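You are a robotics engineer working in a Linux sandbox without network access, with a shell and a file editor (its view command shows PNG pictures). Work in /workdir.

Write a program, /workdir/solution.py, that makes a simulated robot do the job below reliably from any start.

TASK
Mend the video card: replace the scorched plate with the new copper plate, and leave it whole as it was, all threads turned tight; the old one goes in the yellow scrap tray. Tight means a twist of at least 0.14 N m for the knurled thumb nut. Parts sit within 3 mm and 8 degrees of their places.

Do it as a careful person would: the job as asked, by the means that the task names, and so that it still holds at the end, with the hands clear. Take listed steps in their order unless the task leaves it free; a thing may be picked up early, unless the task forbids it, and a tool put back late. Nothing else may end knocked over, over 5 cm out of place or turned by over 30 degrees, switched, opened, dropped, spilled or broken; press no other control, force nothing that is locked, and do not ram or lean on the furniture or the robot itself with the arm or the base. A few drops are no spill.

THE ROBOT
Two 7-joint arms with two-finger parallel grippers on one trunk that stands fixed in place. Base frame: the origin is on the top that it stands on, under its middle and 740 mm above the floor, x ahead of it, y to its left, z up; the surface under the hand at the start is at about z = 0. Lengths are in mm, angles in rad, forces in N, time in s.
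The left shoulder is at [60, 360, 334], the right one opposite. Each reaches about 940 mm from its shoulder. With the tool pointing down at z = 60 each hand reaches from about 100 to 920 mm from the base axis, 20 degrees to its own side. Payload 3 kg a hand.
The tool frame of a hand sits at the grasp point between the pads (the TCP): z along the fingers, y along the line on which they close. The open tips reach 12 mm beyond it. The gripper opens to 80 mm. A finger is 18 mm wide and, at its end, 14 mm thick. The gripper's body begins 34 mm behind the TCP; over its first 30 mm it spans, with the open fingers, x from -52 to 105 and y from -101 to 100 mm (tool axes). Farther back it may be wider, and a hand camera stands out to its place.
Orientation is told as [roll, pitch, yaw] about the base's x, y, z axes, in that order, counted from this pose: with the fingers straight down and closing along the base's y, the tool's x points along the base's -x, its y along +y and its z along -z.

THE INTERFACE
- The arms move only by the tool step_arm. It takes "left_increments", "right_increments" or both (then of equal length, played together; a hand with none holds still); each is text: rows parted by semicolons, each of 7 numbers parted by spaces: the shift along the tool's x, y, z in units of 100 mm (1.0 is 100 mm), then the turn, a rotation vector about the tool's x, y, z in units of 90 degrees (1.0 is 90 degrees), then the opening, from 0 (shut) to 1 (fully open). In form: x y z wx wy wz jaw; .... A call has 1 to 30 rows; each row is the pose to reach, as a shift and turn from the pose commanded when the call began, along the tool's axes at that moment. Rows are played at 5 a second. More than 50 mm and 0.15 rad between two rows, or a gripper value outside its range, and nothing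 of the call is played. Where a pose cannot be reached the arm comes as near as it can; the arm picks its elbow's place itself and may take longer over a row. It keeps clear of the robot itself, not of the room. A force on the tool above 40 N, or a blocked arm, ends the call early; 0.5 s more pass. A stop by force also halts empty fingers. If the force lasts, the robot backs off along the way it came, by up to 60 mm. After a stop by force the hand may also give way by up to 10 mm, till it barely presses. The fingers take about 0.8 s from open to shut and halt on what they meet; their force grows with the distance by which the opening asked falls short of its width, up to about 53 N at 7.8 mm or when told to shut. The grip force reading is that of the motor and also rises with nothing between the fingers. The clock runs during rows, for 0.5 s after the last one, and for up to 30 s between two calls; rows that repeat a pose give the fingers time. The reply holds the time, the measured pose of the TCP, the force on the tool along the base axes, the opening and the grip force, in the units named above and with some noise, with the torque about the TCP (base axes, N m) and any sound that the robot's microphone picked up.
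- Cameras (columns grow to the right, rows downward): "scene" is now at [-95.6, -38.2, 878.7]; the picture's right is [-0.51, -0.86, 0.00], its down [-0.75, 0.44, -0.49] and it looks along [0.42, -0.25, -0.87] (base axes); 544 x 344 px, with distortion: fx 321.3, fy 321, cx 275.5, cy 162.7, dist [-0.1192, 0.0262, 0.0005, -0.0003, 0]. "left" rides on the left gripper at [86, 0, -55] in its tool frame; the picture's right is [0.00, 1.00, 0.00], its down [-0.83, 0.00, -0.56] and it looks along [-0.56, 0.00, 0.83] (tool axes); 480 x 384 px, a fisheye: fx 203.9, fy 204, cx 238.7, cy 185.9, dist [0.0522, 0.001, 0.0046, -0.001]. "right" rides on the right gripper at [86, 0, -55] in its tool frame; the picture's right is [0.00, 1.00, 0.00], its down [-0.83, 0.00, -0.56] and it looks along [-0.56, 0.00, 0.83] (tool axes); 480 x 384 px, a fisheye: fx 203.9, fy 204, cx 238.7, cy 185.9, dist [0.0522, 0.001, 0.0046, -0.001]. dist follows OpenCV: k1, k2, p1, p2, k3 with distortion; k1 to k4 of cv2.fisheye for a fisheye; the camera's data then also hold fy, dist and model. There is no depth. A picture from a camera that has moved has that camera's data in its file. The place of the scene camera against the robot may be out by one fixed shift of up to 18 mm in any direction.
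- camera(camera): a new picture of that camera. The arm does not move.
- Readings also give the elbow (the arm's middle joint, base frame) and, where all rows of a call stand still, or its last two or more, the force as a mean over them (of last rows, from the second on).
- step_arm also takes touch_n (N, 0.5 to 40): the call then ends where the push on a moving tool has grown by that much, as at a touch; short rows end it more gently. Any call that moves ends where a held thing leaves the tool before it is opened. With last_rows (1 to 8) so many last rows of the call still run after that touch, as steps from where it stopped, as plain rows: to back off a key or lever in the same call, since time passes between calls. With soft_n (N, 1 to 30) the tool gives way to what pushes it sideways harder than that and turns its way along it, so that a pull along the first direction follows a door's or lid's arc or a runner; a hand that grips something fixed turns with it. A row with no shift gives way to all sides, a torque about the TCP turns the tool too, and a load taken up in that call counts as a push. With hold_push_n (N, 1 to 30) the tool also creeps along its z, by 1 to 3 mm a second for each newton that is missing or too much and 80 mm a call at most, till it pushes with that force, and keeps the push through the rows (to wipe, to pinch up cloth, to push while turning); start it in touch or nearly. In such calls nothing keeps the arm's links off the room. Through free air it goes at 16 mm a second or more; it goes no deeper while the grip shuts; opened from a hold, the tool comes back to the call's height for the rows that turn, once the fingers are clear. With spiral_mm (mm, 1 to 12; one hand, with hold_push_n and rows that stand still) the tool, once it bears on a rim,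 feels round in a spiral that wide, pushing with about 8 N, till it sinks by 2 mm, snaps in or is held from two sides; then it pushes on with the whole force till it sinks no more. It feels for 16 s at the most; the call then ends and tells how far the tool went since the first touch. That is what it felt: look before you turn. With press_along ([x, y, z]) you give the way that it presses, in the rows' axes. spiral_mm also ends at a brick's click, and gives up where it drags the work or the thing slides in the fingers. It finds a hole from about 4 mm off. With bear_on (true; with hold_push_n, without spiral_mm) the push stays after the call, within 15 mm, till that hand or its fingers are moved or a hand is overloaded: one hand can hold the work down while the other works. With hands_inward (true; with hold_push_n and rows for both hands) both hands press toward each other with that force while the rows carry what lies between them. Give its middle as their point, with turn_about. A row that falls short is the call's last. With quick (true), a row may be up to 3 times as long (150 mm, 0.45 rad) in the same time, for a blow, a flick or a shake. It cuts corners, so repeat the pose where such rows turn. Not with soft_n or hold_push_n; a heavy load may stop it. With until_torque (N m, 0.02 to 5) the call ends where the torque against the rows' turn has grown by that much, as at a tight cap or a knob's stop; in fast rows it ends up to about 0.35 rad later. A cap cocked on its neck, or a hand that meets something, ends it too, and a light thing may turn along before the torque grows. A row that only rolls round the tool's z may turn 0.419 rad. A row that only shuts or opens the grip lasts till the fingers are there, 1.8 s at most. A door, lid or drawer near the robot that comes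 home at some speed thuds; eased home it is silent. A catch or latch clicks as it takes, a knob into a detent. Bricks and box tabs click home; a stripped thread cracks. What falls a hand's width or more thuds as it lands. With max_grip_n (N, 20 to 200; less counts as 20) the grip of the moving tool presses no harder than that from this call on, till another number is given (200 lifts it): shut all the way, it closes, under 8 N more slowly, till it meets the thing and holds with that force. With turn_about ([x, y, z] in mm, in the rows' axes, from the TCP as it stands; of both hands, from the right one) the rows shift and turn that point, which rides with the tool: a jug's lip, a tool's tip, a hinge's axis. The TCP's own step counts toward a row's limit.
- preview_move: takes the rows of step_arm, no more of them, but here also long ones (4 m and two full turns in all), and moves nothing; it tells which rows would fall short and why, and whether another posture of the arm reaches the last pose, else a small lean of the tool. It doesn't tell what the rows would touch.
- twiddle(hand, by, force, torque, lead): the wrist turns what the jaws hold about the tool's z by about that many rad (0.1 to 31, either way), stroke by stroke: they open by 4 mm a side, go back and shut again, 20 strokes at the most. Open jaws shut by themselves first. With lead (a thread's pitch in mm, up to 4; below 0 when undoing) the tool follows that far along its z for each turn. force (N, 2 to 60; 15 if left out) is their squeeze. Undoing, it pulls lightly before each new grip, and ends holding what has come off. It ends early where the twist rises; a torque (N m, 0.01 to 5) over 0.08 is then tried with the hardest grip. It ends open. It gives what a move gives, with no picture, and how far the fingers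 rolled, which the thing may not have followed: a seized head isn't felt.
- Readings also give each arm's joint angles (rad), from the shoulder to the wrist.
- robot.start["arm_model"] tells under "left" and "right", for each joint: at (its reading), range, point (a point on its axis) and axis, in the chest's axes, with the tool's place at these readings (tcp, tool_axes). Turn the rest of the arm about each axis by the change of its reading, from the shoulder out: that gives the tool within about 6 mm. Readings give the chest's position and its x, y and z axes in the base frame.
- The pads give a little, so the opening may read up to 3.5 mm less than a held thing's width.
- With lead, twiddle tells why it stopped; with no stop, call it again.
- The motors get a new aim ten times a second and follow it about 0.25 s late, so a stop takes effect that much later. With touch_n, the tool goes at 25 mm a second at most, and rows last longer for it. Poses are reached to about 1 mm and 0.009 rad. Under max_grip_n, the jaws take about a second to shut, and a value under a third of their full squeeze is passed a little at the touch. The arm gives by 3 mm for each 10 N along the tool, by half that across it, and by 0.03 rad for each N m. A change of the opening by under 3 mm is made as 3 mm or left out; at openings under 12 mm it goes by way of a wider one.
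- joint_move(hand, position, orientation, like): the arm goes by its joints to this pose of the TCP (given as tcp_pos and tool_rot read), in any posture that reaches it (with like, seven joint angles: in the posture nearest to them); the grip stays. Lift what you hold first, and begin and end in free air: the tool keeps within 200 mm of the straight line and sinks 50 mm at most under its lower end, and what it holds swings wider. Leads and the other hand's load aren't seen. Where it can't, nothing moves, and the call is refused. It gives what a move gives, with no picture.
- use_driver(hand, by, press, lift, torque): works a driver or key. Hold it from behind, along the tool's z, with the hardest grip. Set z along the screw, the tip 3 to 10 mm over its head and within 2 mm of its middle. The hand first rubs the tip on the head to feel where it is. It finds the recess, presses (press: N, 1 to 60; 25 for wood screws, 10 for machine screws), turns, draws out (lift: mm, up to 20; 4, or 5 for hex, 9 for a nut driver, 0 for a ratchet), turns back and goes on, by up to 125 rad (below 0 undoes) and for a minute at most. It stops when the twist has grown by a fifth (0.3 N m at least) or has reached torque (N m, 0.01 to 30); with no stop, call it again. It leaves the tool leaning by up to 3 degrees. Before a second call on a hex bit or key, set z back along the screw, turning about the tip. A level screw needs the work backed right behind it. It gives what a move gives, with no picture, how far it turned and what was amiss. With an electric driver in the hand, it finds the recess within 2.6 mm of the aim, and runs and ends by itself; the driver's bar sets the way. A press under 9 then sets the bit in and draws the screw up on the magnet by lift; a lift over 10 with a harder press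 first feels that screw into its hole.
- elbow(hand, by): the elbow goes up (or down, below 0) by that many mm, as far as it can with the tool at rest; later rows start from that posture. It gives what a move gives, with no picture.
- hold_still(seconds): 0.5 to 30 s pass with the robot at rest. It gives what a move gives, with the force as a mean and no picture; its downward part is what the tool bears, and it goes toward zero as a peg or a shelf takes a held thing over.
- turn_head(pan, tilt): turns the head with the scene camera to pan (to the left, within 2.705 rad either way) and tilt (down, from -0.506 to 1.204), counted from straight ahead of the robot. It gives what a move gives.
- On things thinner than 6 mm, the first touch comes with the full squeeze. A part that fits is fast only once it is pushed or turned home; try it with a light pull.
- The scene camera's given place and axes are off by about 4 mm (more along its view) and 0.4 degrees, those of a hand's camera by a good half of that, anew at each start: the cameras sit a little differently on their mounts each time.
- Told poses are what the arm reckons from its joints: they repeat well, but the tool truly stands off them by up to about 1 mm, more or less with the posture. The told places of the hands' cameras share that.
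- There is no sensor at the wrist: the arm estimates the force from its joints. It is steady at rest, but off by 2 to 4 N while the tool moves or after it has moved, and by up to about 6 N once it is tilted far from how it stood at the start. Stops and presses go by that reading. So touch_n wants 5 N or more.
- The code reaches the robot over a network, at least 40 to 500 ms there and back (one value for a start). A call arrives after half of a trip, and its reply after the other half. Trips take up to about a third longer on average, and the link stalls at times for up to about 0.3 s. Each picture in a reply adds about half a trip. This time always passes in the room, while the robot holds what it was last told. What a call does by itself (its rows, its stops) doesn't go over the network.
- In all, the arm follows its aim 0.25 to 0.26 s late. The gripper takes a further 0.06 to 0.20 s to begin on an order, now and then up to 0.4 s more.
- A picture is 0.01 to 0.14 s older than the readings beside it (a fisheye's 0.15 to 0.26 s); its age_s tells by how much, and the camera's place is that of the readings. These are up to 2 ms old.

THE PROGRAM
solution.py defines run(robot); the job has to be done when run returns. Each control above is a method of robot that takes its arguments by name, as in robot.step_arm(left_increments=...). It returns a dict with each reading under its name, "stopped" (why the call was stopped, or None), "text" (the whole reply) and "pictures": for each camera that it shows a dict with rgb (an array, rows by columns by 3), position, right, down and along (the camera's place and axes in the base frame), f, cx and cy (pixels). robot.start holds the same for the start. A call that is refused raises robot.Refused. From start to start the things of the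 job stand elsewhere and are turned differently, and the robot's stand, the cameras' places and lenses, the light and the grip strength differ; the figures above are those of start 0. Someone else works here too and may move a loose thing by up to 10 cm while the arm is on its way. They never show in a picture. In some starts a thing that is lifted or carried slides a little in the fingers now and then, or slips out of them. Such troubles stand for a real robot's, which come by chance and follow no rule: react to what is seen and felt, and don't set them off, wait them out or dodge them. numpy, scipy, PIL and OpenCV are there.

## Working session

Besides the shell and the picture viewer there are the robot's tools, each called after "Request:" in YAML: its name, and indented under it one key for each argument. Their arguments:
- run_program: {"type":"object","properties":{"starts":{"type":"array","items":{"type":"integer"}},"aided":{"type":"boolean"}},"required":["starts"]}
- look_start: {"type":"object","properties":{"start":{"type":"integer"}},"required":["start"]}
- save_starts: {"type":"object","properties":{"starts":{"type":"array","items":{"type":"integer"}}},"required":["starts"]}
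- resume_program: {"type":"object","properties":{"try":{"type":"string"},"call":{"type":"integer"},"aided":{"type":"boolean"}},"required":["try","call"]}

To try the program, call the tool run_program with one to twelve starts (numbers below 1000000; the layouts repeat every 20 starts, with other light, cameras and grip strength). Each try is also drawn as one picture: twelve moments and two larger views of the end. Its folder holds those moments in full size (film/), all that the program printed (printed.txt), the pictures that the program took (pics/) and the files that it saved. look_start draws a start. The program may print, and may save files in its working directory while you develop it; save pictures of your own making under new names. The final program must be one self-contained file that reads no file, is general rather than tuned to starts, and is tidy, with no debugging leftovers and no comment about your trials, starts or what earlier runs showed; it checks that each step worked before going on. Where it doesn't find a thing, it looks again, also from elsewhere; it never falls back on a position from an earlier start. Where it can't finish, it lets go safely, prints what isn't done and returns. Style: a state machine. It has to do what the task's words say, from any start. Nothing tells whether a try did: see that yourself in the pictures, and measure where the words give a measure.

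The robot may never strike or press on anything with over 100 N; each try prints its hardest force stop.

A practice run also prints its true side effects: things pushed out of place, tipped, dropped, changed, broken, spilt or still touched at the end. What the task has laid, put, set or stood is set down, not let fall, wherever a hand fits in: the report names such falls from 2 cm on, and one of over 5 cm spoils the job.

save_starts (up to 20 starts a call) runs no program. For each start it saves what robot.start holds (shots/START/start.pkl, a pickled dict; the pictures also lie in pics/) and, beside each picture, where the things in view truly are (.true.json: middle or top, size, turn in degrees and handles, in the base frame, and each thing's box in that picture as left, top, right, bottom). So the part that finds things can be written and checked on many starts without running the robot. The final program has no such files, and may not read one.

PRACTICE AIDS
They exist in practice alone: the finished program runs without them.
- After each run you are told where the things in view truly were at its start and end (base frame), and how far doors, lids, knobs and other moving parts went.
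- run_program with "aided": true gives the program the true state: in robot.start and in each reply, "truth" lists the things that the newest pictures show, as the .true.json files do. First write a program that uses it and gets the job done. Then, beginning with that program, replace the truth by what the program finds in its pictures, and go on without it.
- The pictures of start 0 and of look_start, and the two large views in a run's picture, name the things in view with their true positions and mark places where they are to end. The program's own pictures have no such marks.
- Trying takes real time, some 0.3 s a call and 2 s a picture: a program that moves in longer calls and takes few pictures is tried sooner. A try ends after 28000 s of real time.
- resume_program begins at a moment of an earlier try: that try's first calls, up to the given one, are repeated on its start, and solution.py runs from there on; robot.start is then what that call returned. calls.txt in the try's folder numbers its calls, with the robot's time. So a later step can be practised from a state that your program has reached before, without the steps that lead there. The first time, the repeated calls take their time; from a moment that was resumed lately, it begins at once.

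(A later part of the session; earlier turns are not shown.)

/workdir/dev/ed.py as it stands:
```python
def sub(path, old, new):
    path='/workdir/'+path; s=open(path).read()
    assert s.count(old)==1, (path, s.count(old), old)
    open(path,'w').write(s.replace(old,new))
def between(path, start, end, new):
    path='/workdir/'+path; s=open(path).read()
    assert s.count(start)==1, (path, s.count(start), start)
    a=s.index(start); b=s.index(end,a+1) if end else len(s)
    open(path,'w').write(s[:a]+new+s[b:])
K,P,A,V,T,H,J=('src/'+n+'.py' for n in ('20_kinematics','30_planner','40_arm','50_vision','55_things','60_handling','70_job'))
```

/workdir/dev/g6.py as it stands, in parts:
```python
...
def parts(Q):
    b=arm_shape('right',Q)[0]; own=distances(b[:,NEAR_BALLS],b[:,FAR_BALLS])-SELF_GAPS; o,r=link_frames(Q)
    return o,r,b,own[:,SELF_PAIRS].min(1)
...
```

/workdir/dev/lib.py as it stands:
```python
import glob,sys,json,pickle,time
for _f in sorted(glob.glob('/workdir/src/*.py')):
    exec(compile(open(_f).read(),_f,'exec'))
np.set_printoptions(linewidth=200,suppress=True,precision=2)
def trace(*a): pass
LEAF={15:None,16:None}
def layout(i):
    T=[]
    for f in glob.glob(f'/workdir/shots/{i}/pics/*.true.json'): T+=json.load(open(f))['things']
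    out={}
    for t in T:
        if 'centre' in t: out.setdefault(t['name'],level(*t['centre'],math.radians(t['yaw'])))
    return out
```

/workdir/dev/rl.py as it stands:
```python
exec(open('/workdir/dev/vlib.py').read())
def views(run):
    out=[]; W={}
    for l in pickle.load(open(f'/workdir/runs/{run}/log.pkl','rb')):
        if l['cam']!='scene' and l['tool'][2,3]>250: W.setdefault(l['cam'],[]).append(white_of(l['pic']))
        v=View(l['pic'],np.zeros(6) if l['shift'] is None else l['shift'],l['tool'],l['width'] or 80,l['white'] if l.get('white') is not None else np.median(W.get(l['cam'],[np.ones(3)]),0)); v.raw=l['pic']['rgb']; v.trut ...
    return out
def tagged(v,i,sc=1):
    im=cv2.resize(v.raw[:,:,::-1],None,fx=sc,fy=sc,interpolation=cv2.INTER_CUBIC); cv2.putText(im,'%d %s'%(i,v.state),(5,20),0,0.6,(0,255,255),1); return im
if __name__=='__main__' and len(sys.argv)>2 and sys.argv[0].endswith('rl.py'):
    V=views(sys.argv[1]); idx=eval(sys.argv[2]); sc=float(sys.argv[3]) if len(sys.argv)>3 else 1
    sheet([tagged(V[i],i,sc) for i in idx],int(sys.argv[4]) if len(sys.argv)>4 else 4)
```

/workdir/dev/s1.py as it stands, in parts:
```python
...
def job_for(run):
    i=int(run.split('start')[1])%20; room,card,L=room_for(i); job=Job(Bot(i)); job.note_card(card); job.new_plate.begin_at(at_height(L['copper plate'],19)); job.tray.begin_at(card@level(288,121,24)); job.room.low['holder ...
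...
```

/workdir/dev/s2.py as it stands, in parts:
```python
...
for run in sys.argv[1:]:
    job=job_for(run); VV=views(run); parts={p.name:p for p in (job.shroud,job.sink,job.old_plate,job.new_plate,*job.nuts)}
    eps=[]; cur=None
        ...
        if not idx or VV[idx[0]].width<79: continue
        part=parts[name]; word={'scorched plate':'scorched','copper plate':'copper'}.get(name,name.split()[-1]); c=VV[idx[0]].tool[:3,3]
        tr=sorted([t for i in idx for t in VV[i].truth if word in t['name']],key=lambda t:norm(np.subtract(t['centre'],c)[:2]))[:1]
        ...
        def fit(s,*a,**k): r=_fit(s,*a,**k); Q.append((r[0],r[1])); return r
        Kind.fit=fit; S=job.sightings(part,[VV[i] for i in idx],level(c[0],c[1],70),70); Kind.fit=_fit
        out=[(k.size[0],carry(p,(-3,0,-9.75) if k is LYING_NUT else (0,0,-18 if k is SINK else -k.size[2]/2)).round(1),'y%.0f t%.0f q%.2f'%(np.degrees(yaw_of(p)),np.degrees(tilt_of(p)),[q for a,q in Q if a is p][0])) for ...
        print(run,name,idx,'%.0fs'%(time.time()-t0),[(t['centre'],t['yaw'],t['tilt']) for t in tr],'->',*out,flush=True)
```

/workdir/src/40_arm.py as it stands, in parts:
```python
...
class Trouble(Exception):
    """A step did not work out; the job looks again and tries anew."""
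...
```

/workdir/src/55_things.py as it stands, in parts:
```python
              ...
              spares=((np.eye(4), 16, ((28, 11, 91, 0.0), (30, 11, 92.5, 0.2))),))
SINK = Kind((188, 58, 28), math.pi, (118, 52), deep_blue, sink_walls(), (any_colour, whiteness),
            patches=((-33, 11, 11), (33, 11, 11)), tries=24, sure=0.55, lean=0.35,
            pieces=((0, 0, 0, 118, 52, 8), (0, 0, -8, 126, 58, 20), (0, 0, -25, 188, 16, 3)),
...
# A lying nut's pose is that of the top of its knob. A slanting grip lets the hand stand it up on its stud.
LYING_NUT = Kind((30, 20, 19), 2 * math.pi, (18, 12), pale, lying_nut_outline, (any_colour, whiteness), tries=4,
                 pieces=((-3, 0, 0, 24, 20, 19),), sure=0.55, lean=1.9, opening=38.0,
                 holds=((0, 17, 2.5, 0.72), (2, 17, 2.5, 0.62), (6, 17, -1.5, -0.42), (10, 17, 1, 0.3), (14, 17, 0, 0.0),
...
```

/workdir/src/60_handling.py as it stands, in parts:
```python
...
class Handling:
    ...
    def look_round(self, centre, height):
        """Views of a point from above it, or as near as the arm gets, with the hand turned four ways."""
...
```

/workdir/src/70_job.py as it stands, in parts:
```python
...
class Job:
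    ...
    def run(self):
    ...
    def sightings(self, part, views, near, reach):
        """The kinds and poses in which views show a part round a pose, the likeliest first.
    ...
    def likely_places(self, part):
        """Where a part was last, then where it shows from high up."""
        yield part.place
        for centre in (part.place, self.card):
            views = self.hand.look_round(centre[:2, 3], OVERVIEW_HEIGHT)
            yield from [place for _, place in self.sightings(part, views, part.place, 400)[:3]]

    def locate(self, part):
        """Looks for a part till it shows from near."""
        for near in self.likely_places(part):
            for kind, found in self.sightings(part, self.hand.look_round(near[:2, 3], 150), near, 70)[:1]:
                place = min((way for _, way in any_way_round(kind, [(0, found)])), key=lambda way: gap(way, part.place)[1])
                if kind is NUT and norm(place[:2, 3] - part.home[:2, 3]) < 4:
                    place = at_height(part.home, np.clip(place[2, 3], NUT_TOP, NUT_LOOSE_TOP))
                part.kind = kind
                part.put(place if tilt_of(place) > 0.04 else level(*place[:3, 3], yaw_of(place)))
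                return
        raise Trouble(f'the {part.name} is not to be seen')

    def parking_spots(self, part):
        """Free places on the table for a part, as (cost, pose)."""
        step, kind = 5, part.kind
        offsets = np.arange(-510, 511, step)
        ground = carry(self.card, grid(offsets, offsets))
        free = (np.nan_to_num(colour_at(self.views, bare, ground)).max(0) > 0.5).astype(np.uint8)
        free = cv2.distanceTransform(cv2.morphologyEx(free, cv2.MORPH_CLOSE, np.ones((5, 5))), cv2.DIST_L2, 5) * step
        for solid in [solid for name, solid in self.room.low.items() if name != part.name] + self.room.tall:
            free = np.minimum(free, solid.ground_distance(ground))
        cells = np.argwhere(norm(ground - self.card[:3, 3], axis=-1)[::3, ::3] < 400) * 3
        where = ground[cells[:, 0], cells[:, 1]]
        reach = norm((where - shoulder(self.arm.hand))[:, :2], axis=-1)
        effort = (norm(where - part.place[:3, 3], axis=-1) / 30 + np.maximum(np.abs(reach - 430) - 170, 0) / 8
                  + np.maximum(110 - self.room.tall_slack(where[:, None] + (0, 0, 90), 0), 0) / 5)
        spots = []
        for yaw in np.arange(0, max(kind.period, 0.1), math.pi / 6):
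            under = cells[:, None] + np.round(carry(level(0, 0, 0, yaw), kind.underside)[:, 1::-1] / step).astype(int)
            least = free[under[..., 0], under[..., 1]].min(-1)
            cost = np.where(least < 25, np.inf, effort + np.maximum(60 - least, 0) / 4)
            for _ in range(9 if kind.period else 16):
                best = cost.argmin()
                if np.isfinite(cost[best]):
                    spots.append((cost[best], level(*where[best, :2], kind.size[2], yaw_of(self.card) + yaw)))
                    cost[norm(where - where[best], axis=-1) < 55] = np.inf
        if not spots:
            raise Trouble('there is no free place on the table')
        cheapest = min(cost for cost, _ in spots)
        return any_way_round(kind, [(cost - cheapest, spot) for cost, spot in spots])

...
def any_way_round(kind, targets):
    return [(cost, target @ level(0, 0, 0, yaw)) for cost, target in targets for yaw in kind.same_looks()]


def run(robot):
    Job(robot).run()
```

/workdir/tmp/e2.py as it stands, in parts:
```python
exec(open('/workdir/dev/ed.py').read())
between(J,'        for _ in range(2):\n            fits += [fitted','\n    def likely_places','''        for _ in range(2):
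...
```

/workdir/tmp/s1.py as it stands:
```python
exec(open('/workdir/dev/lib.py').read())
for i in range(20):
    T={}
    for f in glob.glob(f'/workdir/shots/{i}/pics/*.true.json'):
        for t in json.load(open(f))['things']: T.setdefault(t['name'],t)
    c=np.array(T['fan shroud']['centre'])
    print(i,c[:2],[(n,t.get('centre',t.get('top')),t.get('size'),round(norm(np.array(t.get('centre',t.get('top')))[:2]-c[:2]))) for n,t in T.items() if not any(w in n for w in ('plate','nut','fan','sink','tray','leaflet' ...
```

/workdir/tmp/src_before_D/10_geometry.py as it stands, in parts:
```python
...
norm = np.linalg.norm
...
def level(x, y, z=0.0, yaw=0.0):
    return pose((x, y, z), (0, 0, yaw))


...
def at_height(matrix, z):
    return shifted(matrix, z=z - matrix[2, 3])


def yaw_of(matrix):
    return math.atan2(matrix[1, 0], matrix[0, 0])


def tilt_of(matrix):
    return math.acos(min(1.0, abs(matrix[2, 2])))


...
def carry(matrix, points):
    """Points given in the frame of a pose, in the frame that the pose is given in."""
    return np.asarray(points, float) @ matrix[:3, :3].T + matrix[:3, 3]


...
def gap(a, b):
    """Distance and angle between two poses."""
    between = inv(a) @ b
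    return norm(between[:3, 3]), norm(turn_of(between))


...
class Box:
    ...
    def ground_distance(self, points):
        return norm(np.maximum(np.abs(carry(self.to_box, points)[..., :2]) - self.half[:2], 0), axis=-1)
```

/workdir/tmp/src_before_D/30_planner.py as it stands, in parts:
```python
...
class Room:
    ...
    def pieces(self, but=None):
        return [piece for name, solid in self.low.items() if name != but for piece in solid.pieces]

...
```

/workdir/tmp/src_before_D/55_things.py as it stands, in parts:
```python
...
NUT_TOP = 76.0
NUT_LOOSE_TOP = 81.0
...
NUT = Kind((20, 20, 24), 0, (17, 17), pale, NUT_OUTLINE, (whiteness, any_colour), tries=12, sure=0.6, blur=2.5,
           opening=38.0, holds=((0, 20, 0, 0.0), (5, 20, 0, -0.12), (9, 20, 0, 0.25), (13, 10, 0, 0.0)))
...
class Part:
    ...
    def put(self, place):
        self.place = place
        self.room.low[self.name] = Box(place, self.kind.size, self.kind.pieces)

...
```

```bash
cd /workdir; kill -- -$(cat /tmp/bash_jobs.1000/4c7d5982c980/pid); python3 - <<'EOF'
exec(open('/workdir/dev/ed.py').read())
sub(T,"(any_colour, whiteness), tries=4,\n","(any_colour, whiteness),\n")
between(J,"    def locate(self, part):","    def parking_spots(",'''    def locate(self, part):
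        """Looks for a part till it shows from near. On its stud or on the table, that tells more than the views do."""
        for near in self.likely_places(part):
            views = self.hand.look_round(near[:2, 3], 150)
            for kind, found in self.sightings(part, views, near, 70)[:1]:
                place = min((way for _, way in any_way_round(kind, [(0, found)])), key=lambda way: gap(way, part.place)[1])
                flat = level(*place[:3, 3], yaw_of(place))
                over_table = all(piece.ground_distance(place[:3, 3]) > 0 for piece in self.room.pieces(part.name))
                if kind is NUT and norm(place[:2, 3] - part.home[:2, 3]) < 4:
                    place = at_height(part.home, np.clip(place[2, 3], NUT_TOP, NUT_LOOSE_TOP))
                elif over_table and place[2, 3] < kind.size[2] + 4 and tilt_of(place) < (0.04 if kind.is_long else 0.1):
                    place = kind.fit(views, at_height(flat, kind.size[2]))[0]
                elif tilt_of(place) < 0.04:
                    place = flat
                part.kind = kind
                part.put(place)
                return
        raise Trouble(f'the {part.name} is not to be seen')

''')
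sub('dev/s2.py',"level(c[0],c[1],70),70)","level(*(np.array(tr[0]['centre'][:2])+(20,-25) if tr else c[:2]),70),70)")
sub('dev/s2.py',"    job=job_for(run);","    run,*only=run.split(':'); job=job_for(run);")
sub('dev/s2.py',"        part=parts[name];","        if only and str(idx[0]) not in only: continue\n        part=parts[name];")
sub('dev/s2.py',"carry(p,(-3,0,-9.75) if","carry(p,(-3,0,-9.75) if")
EOF
export OMP_NUM_THREADS=1; (python3 dev/s2.py 032_start100:29 032_start104:20:54 032_start105:17:37 032_start107:11 032_start119:17 > tmp/a.txt 2>&1 &  python3 dev/s2.py 032_start109:11:46 032_start111:48 032_start118:11 032_start106:40:60 > tmp/b.txt 2>&1; wait); cat tmp/a.txt tmp/b.txt | cut -c10-220
```

```text
100 second nut [29, 30, 31, 32] 45s [([184.0, -130.0, 9.0], -89.0, 90)] -> (30, array([ 183.1, -129.3,    9.3]), 'y-178 t0 q0.73')
104 first nut [20, 21, 22, 23] 38s [([241.0, 167.0, 64.0], 174.0, 0)] -> (20, array([240.8, 166.8,  64. ]), 'y0 t0 q1.00')
104 first nut [54, 55, 56, 57] 49s [([241.0, 153.0, 59.0], -3.0, 62)] ->
105 first nut [17, 18, 19, 20] 37s [([268.0, -77.0, 9.0], 87.0, 90)] -> (30, array([267. , -77.8,   9.2]), 'y177 t0 q0.86')
107 first nut [11, 12, 13, 14] 45s [([233.0, -111.0, 9.0], -7.0, 90)] -> (30, array([ 233.1, -110.1,    9.3]), 'y83 t0 q0.79')
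119 first nut [17, 18, 19, 20] 33s [([195.0, 56.0, 64.0], -90.0, 0)] -> (20, array([196.5,  55.9,  64. ]), 'y0 t0 q1.00')
109 first nut [11, 12, 13, 14] 44s [([221.0, 179.0, 61.0], -50.0, 109)] -> (30, array([220.8, 181. ,  60.1]), 'y-132 t27 q0.83')
109 second nut [46, 47, 48, 49] 46s [([288.0, 229.0, 61.0], 83.0, 112)] ->
111 second nut [48, 49, 50, 51] 45s [([316.0, -431.0, 9.0], -68.0, 90)] -> (30, array([ 316.8, -431.2,    9.3]), 'y-160 t0 q0.75')
118 first nut [11, 12, 13, 14] 44s [([248.0, -549.0, 9.0], 0.0, 90)] -> (30, array([ 248.3, -551. ,    9.3]), 'y-91 t0 q0.73')
106 second nut [40, 41, 42, 43] 45s [([288.0, 340.0, 9.0], -141.0, 90)] -> (30, array([288.2, 340.3,   9.2]), 'y-51 t0 q0.80')
```

```bash
cd /workdir; export OMP_NUM_THREADS=1; (python3 dev/s1.py 032_start104 "nuts[0]" "[54,55,56,57]" 225,150,70 70 > tmp/a.txt 2>&1 & python3 dev/s1.py 032_start109 "nuts[1]" "[46,47,48,49]" 308,204,70 70 > tmp/b.txt 2>&1; wait); cat tmp/a.txt tmp/b.txt | cut -c1-200; python3 dev/ly.py 104:54,55,56,57,58 109:46,47,48,49,54
```

```text
326 fits 54s
    0.53 (20, 20, 24) [244.87 154.07  50.77  -0.     0.     0.  ]
    0.52 (20, 20, 24) [230.64 158.35  67.46  -0.     0.     0.  ]
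    0.52 (30, 20, 19) [242.71 152.17  69.36  -0.    -0.   -39.82]
    0.52 (20, 20, 24) [230.66 158.5   68.58  19.83   2.42   0.37]
    0.51 (30, 20, 19) [242.71 151.77  71.62  -0.    -0.   -43.22]
    0.5 (20, 20, 24) [230.5  158.54  68.82  14.85  -1.39   1.49]
    0.48 (30, 20, 19) [242.47 151.88  71.9   -0.     0.   138.61]
    0.48 (20, 20, 24) [230.93 159.44  68.55 -42.75   3.68  -0.56]
[('knurled thumb nut', [319.0, 255.0, 64.0], -134.0, 0), ('knurled thumb nut', [241.0, 153.0, 59.0], -3.0, 62)]
326 fits 48s
    0.55 (30, 20, 19) [287.43 228.35  70.3   -1.57  -3.14 -53.19]
    0.54 (30, 20, 19) [285.15 226.61  69.93  14.25 -10.94 -51.93]
    0.54 (30, 20, 19) [289.71 230.07  69.92 -17.49   4.6  -53.25]
    0.48 (30, 20, 19) [287.12 227.8   69.98  -0.    -0.   -65.86]
    0.47 (30, 20, 19) [286.27 229.88  70.     0.    -0.   113.17]
    0.46 (20, 20, 24) [283.9  232.83  64.2    0.    -0.    -0.  ]
    0.46 (30, 20, 19) [285.12 231.14  69.91  -0.     0.   128.98]
    0.44 (30, 20, 19) [288.16 233.75  76.    -0.     0.   112.28]
[('knurled thumb nut', [288.0, 229.0, 61.0], 83.0, 112), ('knurled thumb nut', [197.0, 134.0, 64.0], 168.0, 0)]
```

View /workdir/tmp/m.png

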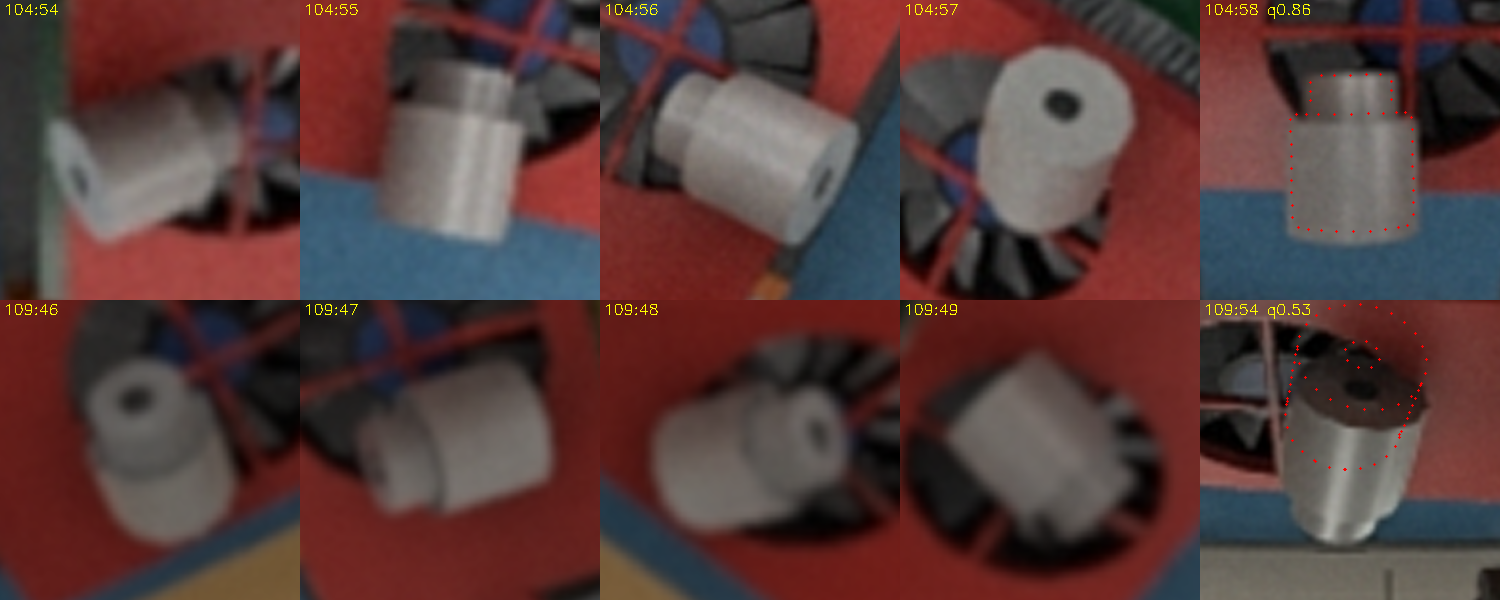

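```bash
cd /workdir; wc -l src/*; ps aux | grep python | head; cat src/50_vision.py
```

```text
   112 src/10_geometry.py
   157 src/20_kinematics.py
   290 src/30_planner.py
   191 src/40_arm.py
   273 src/50_vision.py
   286 src/55_things.py
   341 src/60_handling.py
   500 src/70_job.py
  2150 total
agent    16692  0.0  0.0   4320  2568 ?        S    22:45   0:00 grep python
# ----------------------------------------------------------------------------- seeing

HAND_CAMERA = np.array([86.0, 0.0, -55.0])


class View:
    """A picture with its camera's model. A hand's view also knows the tool's pose and the opening.

    Its value is the brightness as a multiple of the picture's usual one.
    """

    def __init__(self, picture, lens_shift=np.zeros(6), tool=None, width=80.0, white=np.ones(3)):
        self.told = level(*picture['position'])
        axes = np.array([picture['right'], picture['down'], picture['along']], float).T
        self.told[:3, :3] = Rotation.from_matrix(axes).as_matrix()
        self.focal = np.array([picture['f'], picture.get('fy', picture['f'])], float)
        self.centre = np.array([picture['cx'], picture['cy']], float)
        self.dist = np.array(picture['dist'], float)
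        self.fisheye = picture['model'] == 'fisheye'
        self.tool, self.width = tool, width
        self.rgb = cv2.GaussianBlur(np.asarray(picture['rgb'] / white, np.float32), (0, 0), 0.7)
        self.hue, self.saturation, value = cv2.split(cv2.cvtColor(self.rgb, cv2.COLOR_RGB2HSV))
        self.value = value / np.median(value[value > 25])
        self.correct(lens_shift)

    def correct(self, lens_shift):
        self.camera = self.told @ pose(lens_shift[:3], lens_shift[3:])
        self.eye = self.camera[:3, 3]

    def bend(self, radius):
        """The lens's factor on an angle from the axis (fisheye) or on its tangent."""
        terms = self.dist if self.fisheye else self.dist[[0, 1, 4]]
        return 1 + sum(k * radius ** (2 * i + 2) for i, k in enumerate(terms))

    def project(self, points):
        local = (np.asarray(points, float) - self.eye) @ self.camera[:3, :3]
        sideways = norm(local[..., :2], axis=-1, keepdims=True) + 1e-9
        angle = np.arctan2(sideways, local[..., 2:])
        radius = angle if self.fisheye else np.tan(np.minimum(angle, 1.0))
        return local[..., :2] / sideways * radius * self.bend(radius) * self.focal + self.centre

    def on_plane(self, pixels, z):
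        flat = (np.asarray(pixels, float) - self.centre) / self.focal
        radius = bent = norm(flat, axis=-1, keepdims=True) + 1e-9
        for _ in range(10):
            radius = bent / self.bend(radius)
        angle = radius if self.fisheye else np.arctan(radius)
        ray = np.concatenate([flat / bent * np.sin(angle), np.cos(angle)], -1) @ self.camera[:3, :3].T
        return self.eye + ray * (self.eye[2] - z) / np.maximum(-ray[..., 2:], 0.02)

    def shows(self, points):
        """Which points lie in the picture and are not hidden by the camera's own hand."""
        pixels = self.project(points)
        shown = ((pixels > 3) & (pixels < np.array(self.rgb.shape[1::-1]) - 4)).all(-1)
        if self.tool is None:
            return shown
        shown &= norm(pixels - self.centre, axis=-1) < 228
        ray = carry(inv(self.tool), points) - HAND_CAMERA
        shown &= ray[..., 2] > -0.37 * ray[..., 0]
        for x in (11, 0, -11):
            share = (x - HAND_CAMERA[0]) / np.minimum(ray[..., 0], -1e-6)
            y, z = np.abs(share * ray[..., 1]) - self.width / 2, HAND_CAMERA[2] + share * ray[..., 2]
            shown &= ~((share < 1.05) & (z < 15) & (y > -3) & (y < 26 - 0.6 * z))
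        return shown

    def sample(self, image, pixels):
        grid = np.asarray(pixels, np.float32).reshape(-1, 2)
        rows = np.resize(grid, (len(grid) // 1024 + 1, 1024, 2))
        values = cv2.remap(np.asarray(image, np.float32), rows, None, cv2.INTER_LINEAR, borderMode=cv2.BORDER_REPLICATE)
        return values.reshape(-1, *image.shape[2:])[:len(grid)].reshape(np.shape(pixels)[:-1] + image.shape[2:])


def white_of(picture):
    """A hand camera's colour cast, from the white body of the hand at the bottom of its picture."""
    body = np.median(picture['rgb'][-40:-10, 150:330].reshape(-1, 3), 0) + 1.0
    return body / body.mean()


def colour_at(views, colour, points):
    """For each view and point: 1 where it has the colour, 0 where not, nan where it isn't shown."""
    return np.array([np.where(view.shows(points), view.sample(colour(view), view.project(points)), np.nan)
                     for view in views])


def mean_of(values, axis=None, least=1):
    """The mean of what is known, and 0 where too little is."""
    known = np.isfinite(values).sum(axis)
    return np.where(known >= least, np.nansum(values, axis) / np.maximum(known, 1), 0.0)


def hue_within(view, middle, spread):
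    return np.abs(wrap(view.hue - middle, 360)) < spread


def red(view):
    return hue_within(view, 2, 12) & (view.saturation > 0.36) & (view.value > 0.3)


def copper(view):
    return hue_within(view, 23, 8) & (view.saturation > 0.46) & (view.value > 0.55)


def brown(view):
    return hue_within(view, 22, 18) & (view.saturation > 0.15) & (view.value < 0.95)


def yellow(view):
    return hue_within(view, 42, 9) & (view.saturation > 0.6) & (view.value > 0.3)


def blue(view):
    return hue_within(view, 204, 20) & (view.saturation > 0.28) & (view.value > 0.2)


def deep_blue(view):
    return hue_within(view, 219, 14) & (view.saturation > 0.36) & (view.value > 0.3)


def wood(view):
    return hue_within(view, 39, 9) & (np.abs(view.saturation - 0.44) < 0.16) & (view.value > 0.6)


def pink(view):
    return hue_within(view, 337, 27) & (np.abs(view.saturation - 0.2) < 0.1) & (view.value > 0.6)


def bare(view):
    return blue(view) | wood(view)


def pale(view):
    return (view.saturation < 0.22) & (view.value > 0.6)


def paper(view):
    return (view.saturation < 0.27) * np.clip(view.value / 0.7, 0, 1) ** 2


def redness(view):
    return view.rgb[..., 0] - view.rgb[..., 1]


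def warmth(view):
    return view.rgb[..., 0] - view.rgb[..., 2]


def yellowness(view):
    return (view.rgb[..., 0] + view.rgb[..., 1]) / 2 - 2 * view.rgb[..., 2]


def whiteness(view):
    return view.rgb.min(-1)


def darkness(view):
    return -view.rgb.max(-1)


def any_colour(view):
    return view.rgb


def rectangle(length, width, spacing):
    """Points round a rectangle, its corners left out, with their outward normals."""
    rim = []
    for normal, reach, span in (((1, 0), length, width), ((-1, 0), length, width),
                                ((0, 1), width, length), ((0, -1), width, length)):
        for along in np.linspace(-span / 2, span / 2, round(span / spacing) + 2)[1:-1]:
            rim.append((normal[0] * reach / 2 + normal[1] * along, normal[1] * reach / 2 + normal[0] * along, *normal))
    return np.array(rim)


def circle(x, radius, count, outward=1):
    angles = (np.arange(count) + 0.5) * 2 * math.pi / count
    cos, sin = np.cos(angles), np.sin(angles)
    return np.stack([x + radius * cos, radius * sin, outward * cos, outward * sin], -1)


def wall(rim, top, foot):
    """Rows (x, y, normal x, normal y, top, foot) of an upright wall; facing the camera it is seen to end at its foot."""
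    return np.column_stack([rim, np.tile([top, foot], (len(rim), 1))])


def walls_outline(walls, face):
    """The outline of a thing made of upright walls under a top of some size.

    An outline is a function of where the eye is. It gives points (nan if hidden), outward normals and tangents.
    """
    normals = np.column_stack([walls[:, 2:4], np.zeros(len(walls))])

    def outline(eye):
        facing = ((eye[:2] - walls[:, :2]) * walls[:, 2:4]).sum(-1) > 0
        points = np.column_stack([walls[:, :2], np.where(facing, walls[:, 5], walls[:, 4])])
        at_top = points + (eye - points) * (points[:, 2:] / (points[:, 2:] - eye[2]))
        points[(points[:, 2] < 0) & (np.abs(at_top[:, :2]) < np.array(face) / 2).all(-1)] = np.nan
        return points, normals, np.cross(normals, (0, 0, 1))

    return outline


def outline_seen(kind, place, view):
    """The points, normals and tangents of what a view shows of a thing's outline; None if that is too little."""
    points, normals, tangents = kind.outline(carry(inv(place), view.eye))
    shown = view.shows(carry(place, np.nan_to_num(points))) & ~np.isnan(points[:, 2])
    return (points[shown], normals[shown], tangents[shown]) if shown.mean() >= 0.2 else None


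def find_edges(view, image, place, points, normals, tangents, reach):
    """Where a grey image falls off across an outline, or a coloured one changes: pixels, normals and strengths."""
    pixels = view.project(carry(place, points))
    along = view.project(carry(place, points + 0.1 * tangents)) - pixels
    across = along[:, ::-1] * (1, -1) / (norm(along, axis=-1, keepdims=True) + 1e-9)
    outward = view.project(carry(place, points + 0.1 * normals)) - pixels
    across *= np.where((across * outward).sum(-1, keepdims=True) < 0, -1, 1)
    width = np.clip(reach * view.focal[0] / norm(carry(place, points) - view.eye, axis=-1), 2, 30)[:, None]
    steps = np.arange(-math.ceil(width.max()) - 1.5, math.ceil(width.max()) + 2, 0.5)
    line = pixels[:, None] + steps[:, None] * across[:, None]
    profile = sum(view.sample(image, line + side * across[:, None, ::-1] * (1, -1)) for side in (-1, 0, 1)) / 3
    fall, steps = profile[:, :-4] - profile[:, 4:], steps[2:-2]
    if fall.ndim == 3:
        fall = norm(fall, axis=-1) / 2
    best = np.clip((fall * np.exp(-(steps / width) ** 2 / 2) * (np.abs(steps) <= width)).argmax(1), 1, len(steps) - 2)
    before, peak, after = (fall[np.arange(len(best)), best + i] for i in (-1, 0, 1))
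    offset = steps[best] + 0.5 * np.clip((after - before) / np.maximum(4 * peak - 2 * before - 2 * after, 1e-3), -1, 1)
    return pixels + offset[:, None] * across, across, peak


LYING_FLAT = (30, 30, 1e-3, 1e-5, 1e-5, 0.5)
LEVEL_ANYWHERE = (30, 30, 30, 1e-5, 1e-5, 0.5)
ANY_POSE = (30, 30, 30, 0.3, 0.3, 0.5)
LENS_SPREAD = (3, 3, 3, 0.001, 0.001, 0.001)


def fit_outline(views, kind, channel, start, spread=LYING_FLAT, reach=8.0, frame=None, calibrate=False):
    """Moves a thing's outline onto the edges in views. Gives its pose and the share of it that lies on edges.

    The spread tells how freely it shifts and turns, in its own frame or in the given one.
    With calibrate, the views' camera is corrected as well, and the correction is given third.
    """
    images = [channel(view) for view in views]
    spread = np.array(tuple(spread) + (LENS_SPREAD if calibrate else ()), float)
    change, frame = np.zeros(len(spread)), start if frame is None else frame

    def placed(values):
        for view in views if calibrate else ():
            view.correct(values[6:])
        return frame @ pose(values[:3], values[3:6]) @ inv(frame) @ start

    def misses(values):
        trial = placed(values)
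        return np.concatenate([((view.project(carry(trial, points)) - pixels) * across).sum(-1)
                               for view, points, pixels, across, _ in found])

    for window in (reach, reach, reach / 2, reach / 4, 1.0, 0.7):
        place, found = placed(change), []
        for view, image in zip(views, images):
            seen = outline_seen(kind, place, view)
            if seen is not None:
                found.append((view, seen[0], *find_edges(view, image, place, *seen, window)))
        if not found:
            return place, 0.0, change[6:]
        strength = np.concatenate([item[4] for item in found])
        trust = np.clip(strength / max(12.0, 0.6 * np.median(strength)), 0, 1) ** 2
        miss = misses(change)
        slope = np.stack([misses(change + 1e-4 * unit) - miss for unit in np.eye(len(change))], -1) / 1e-4 * spread
        step = np.zeros(len(change))
        for scale in np.geomspace(max(0.6, window), 0.6, 6):
            weight = trust / (1 + ((miss + slope @ step) / scale) ** 2) ** 2 / scale ** 2
            step = -np.linalg.solve(slope.T * weight @ slope + np.eye(len(step)), slope.T * weight @ miss + change / spread)
        change = change + step * spread
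    ranges = np.concatenate([norm(carry(place, points) - view.eye, axis=-1) / view.focal[0] for view, points, *_ in found])
    on_edges = (np.abs(misses(change)) < np.maximum(1.0, 0.35 / ranges)) & (trust > 0.2)
    return placed(change), float(on_edges.mean()), change[6:]
```

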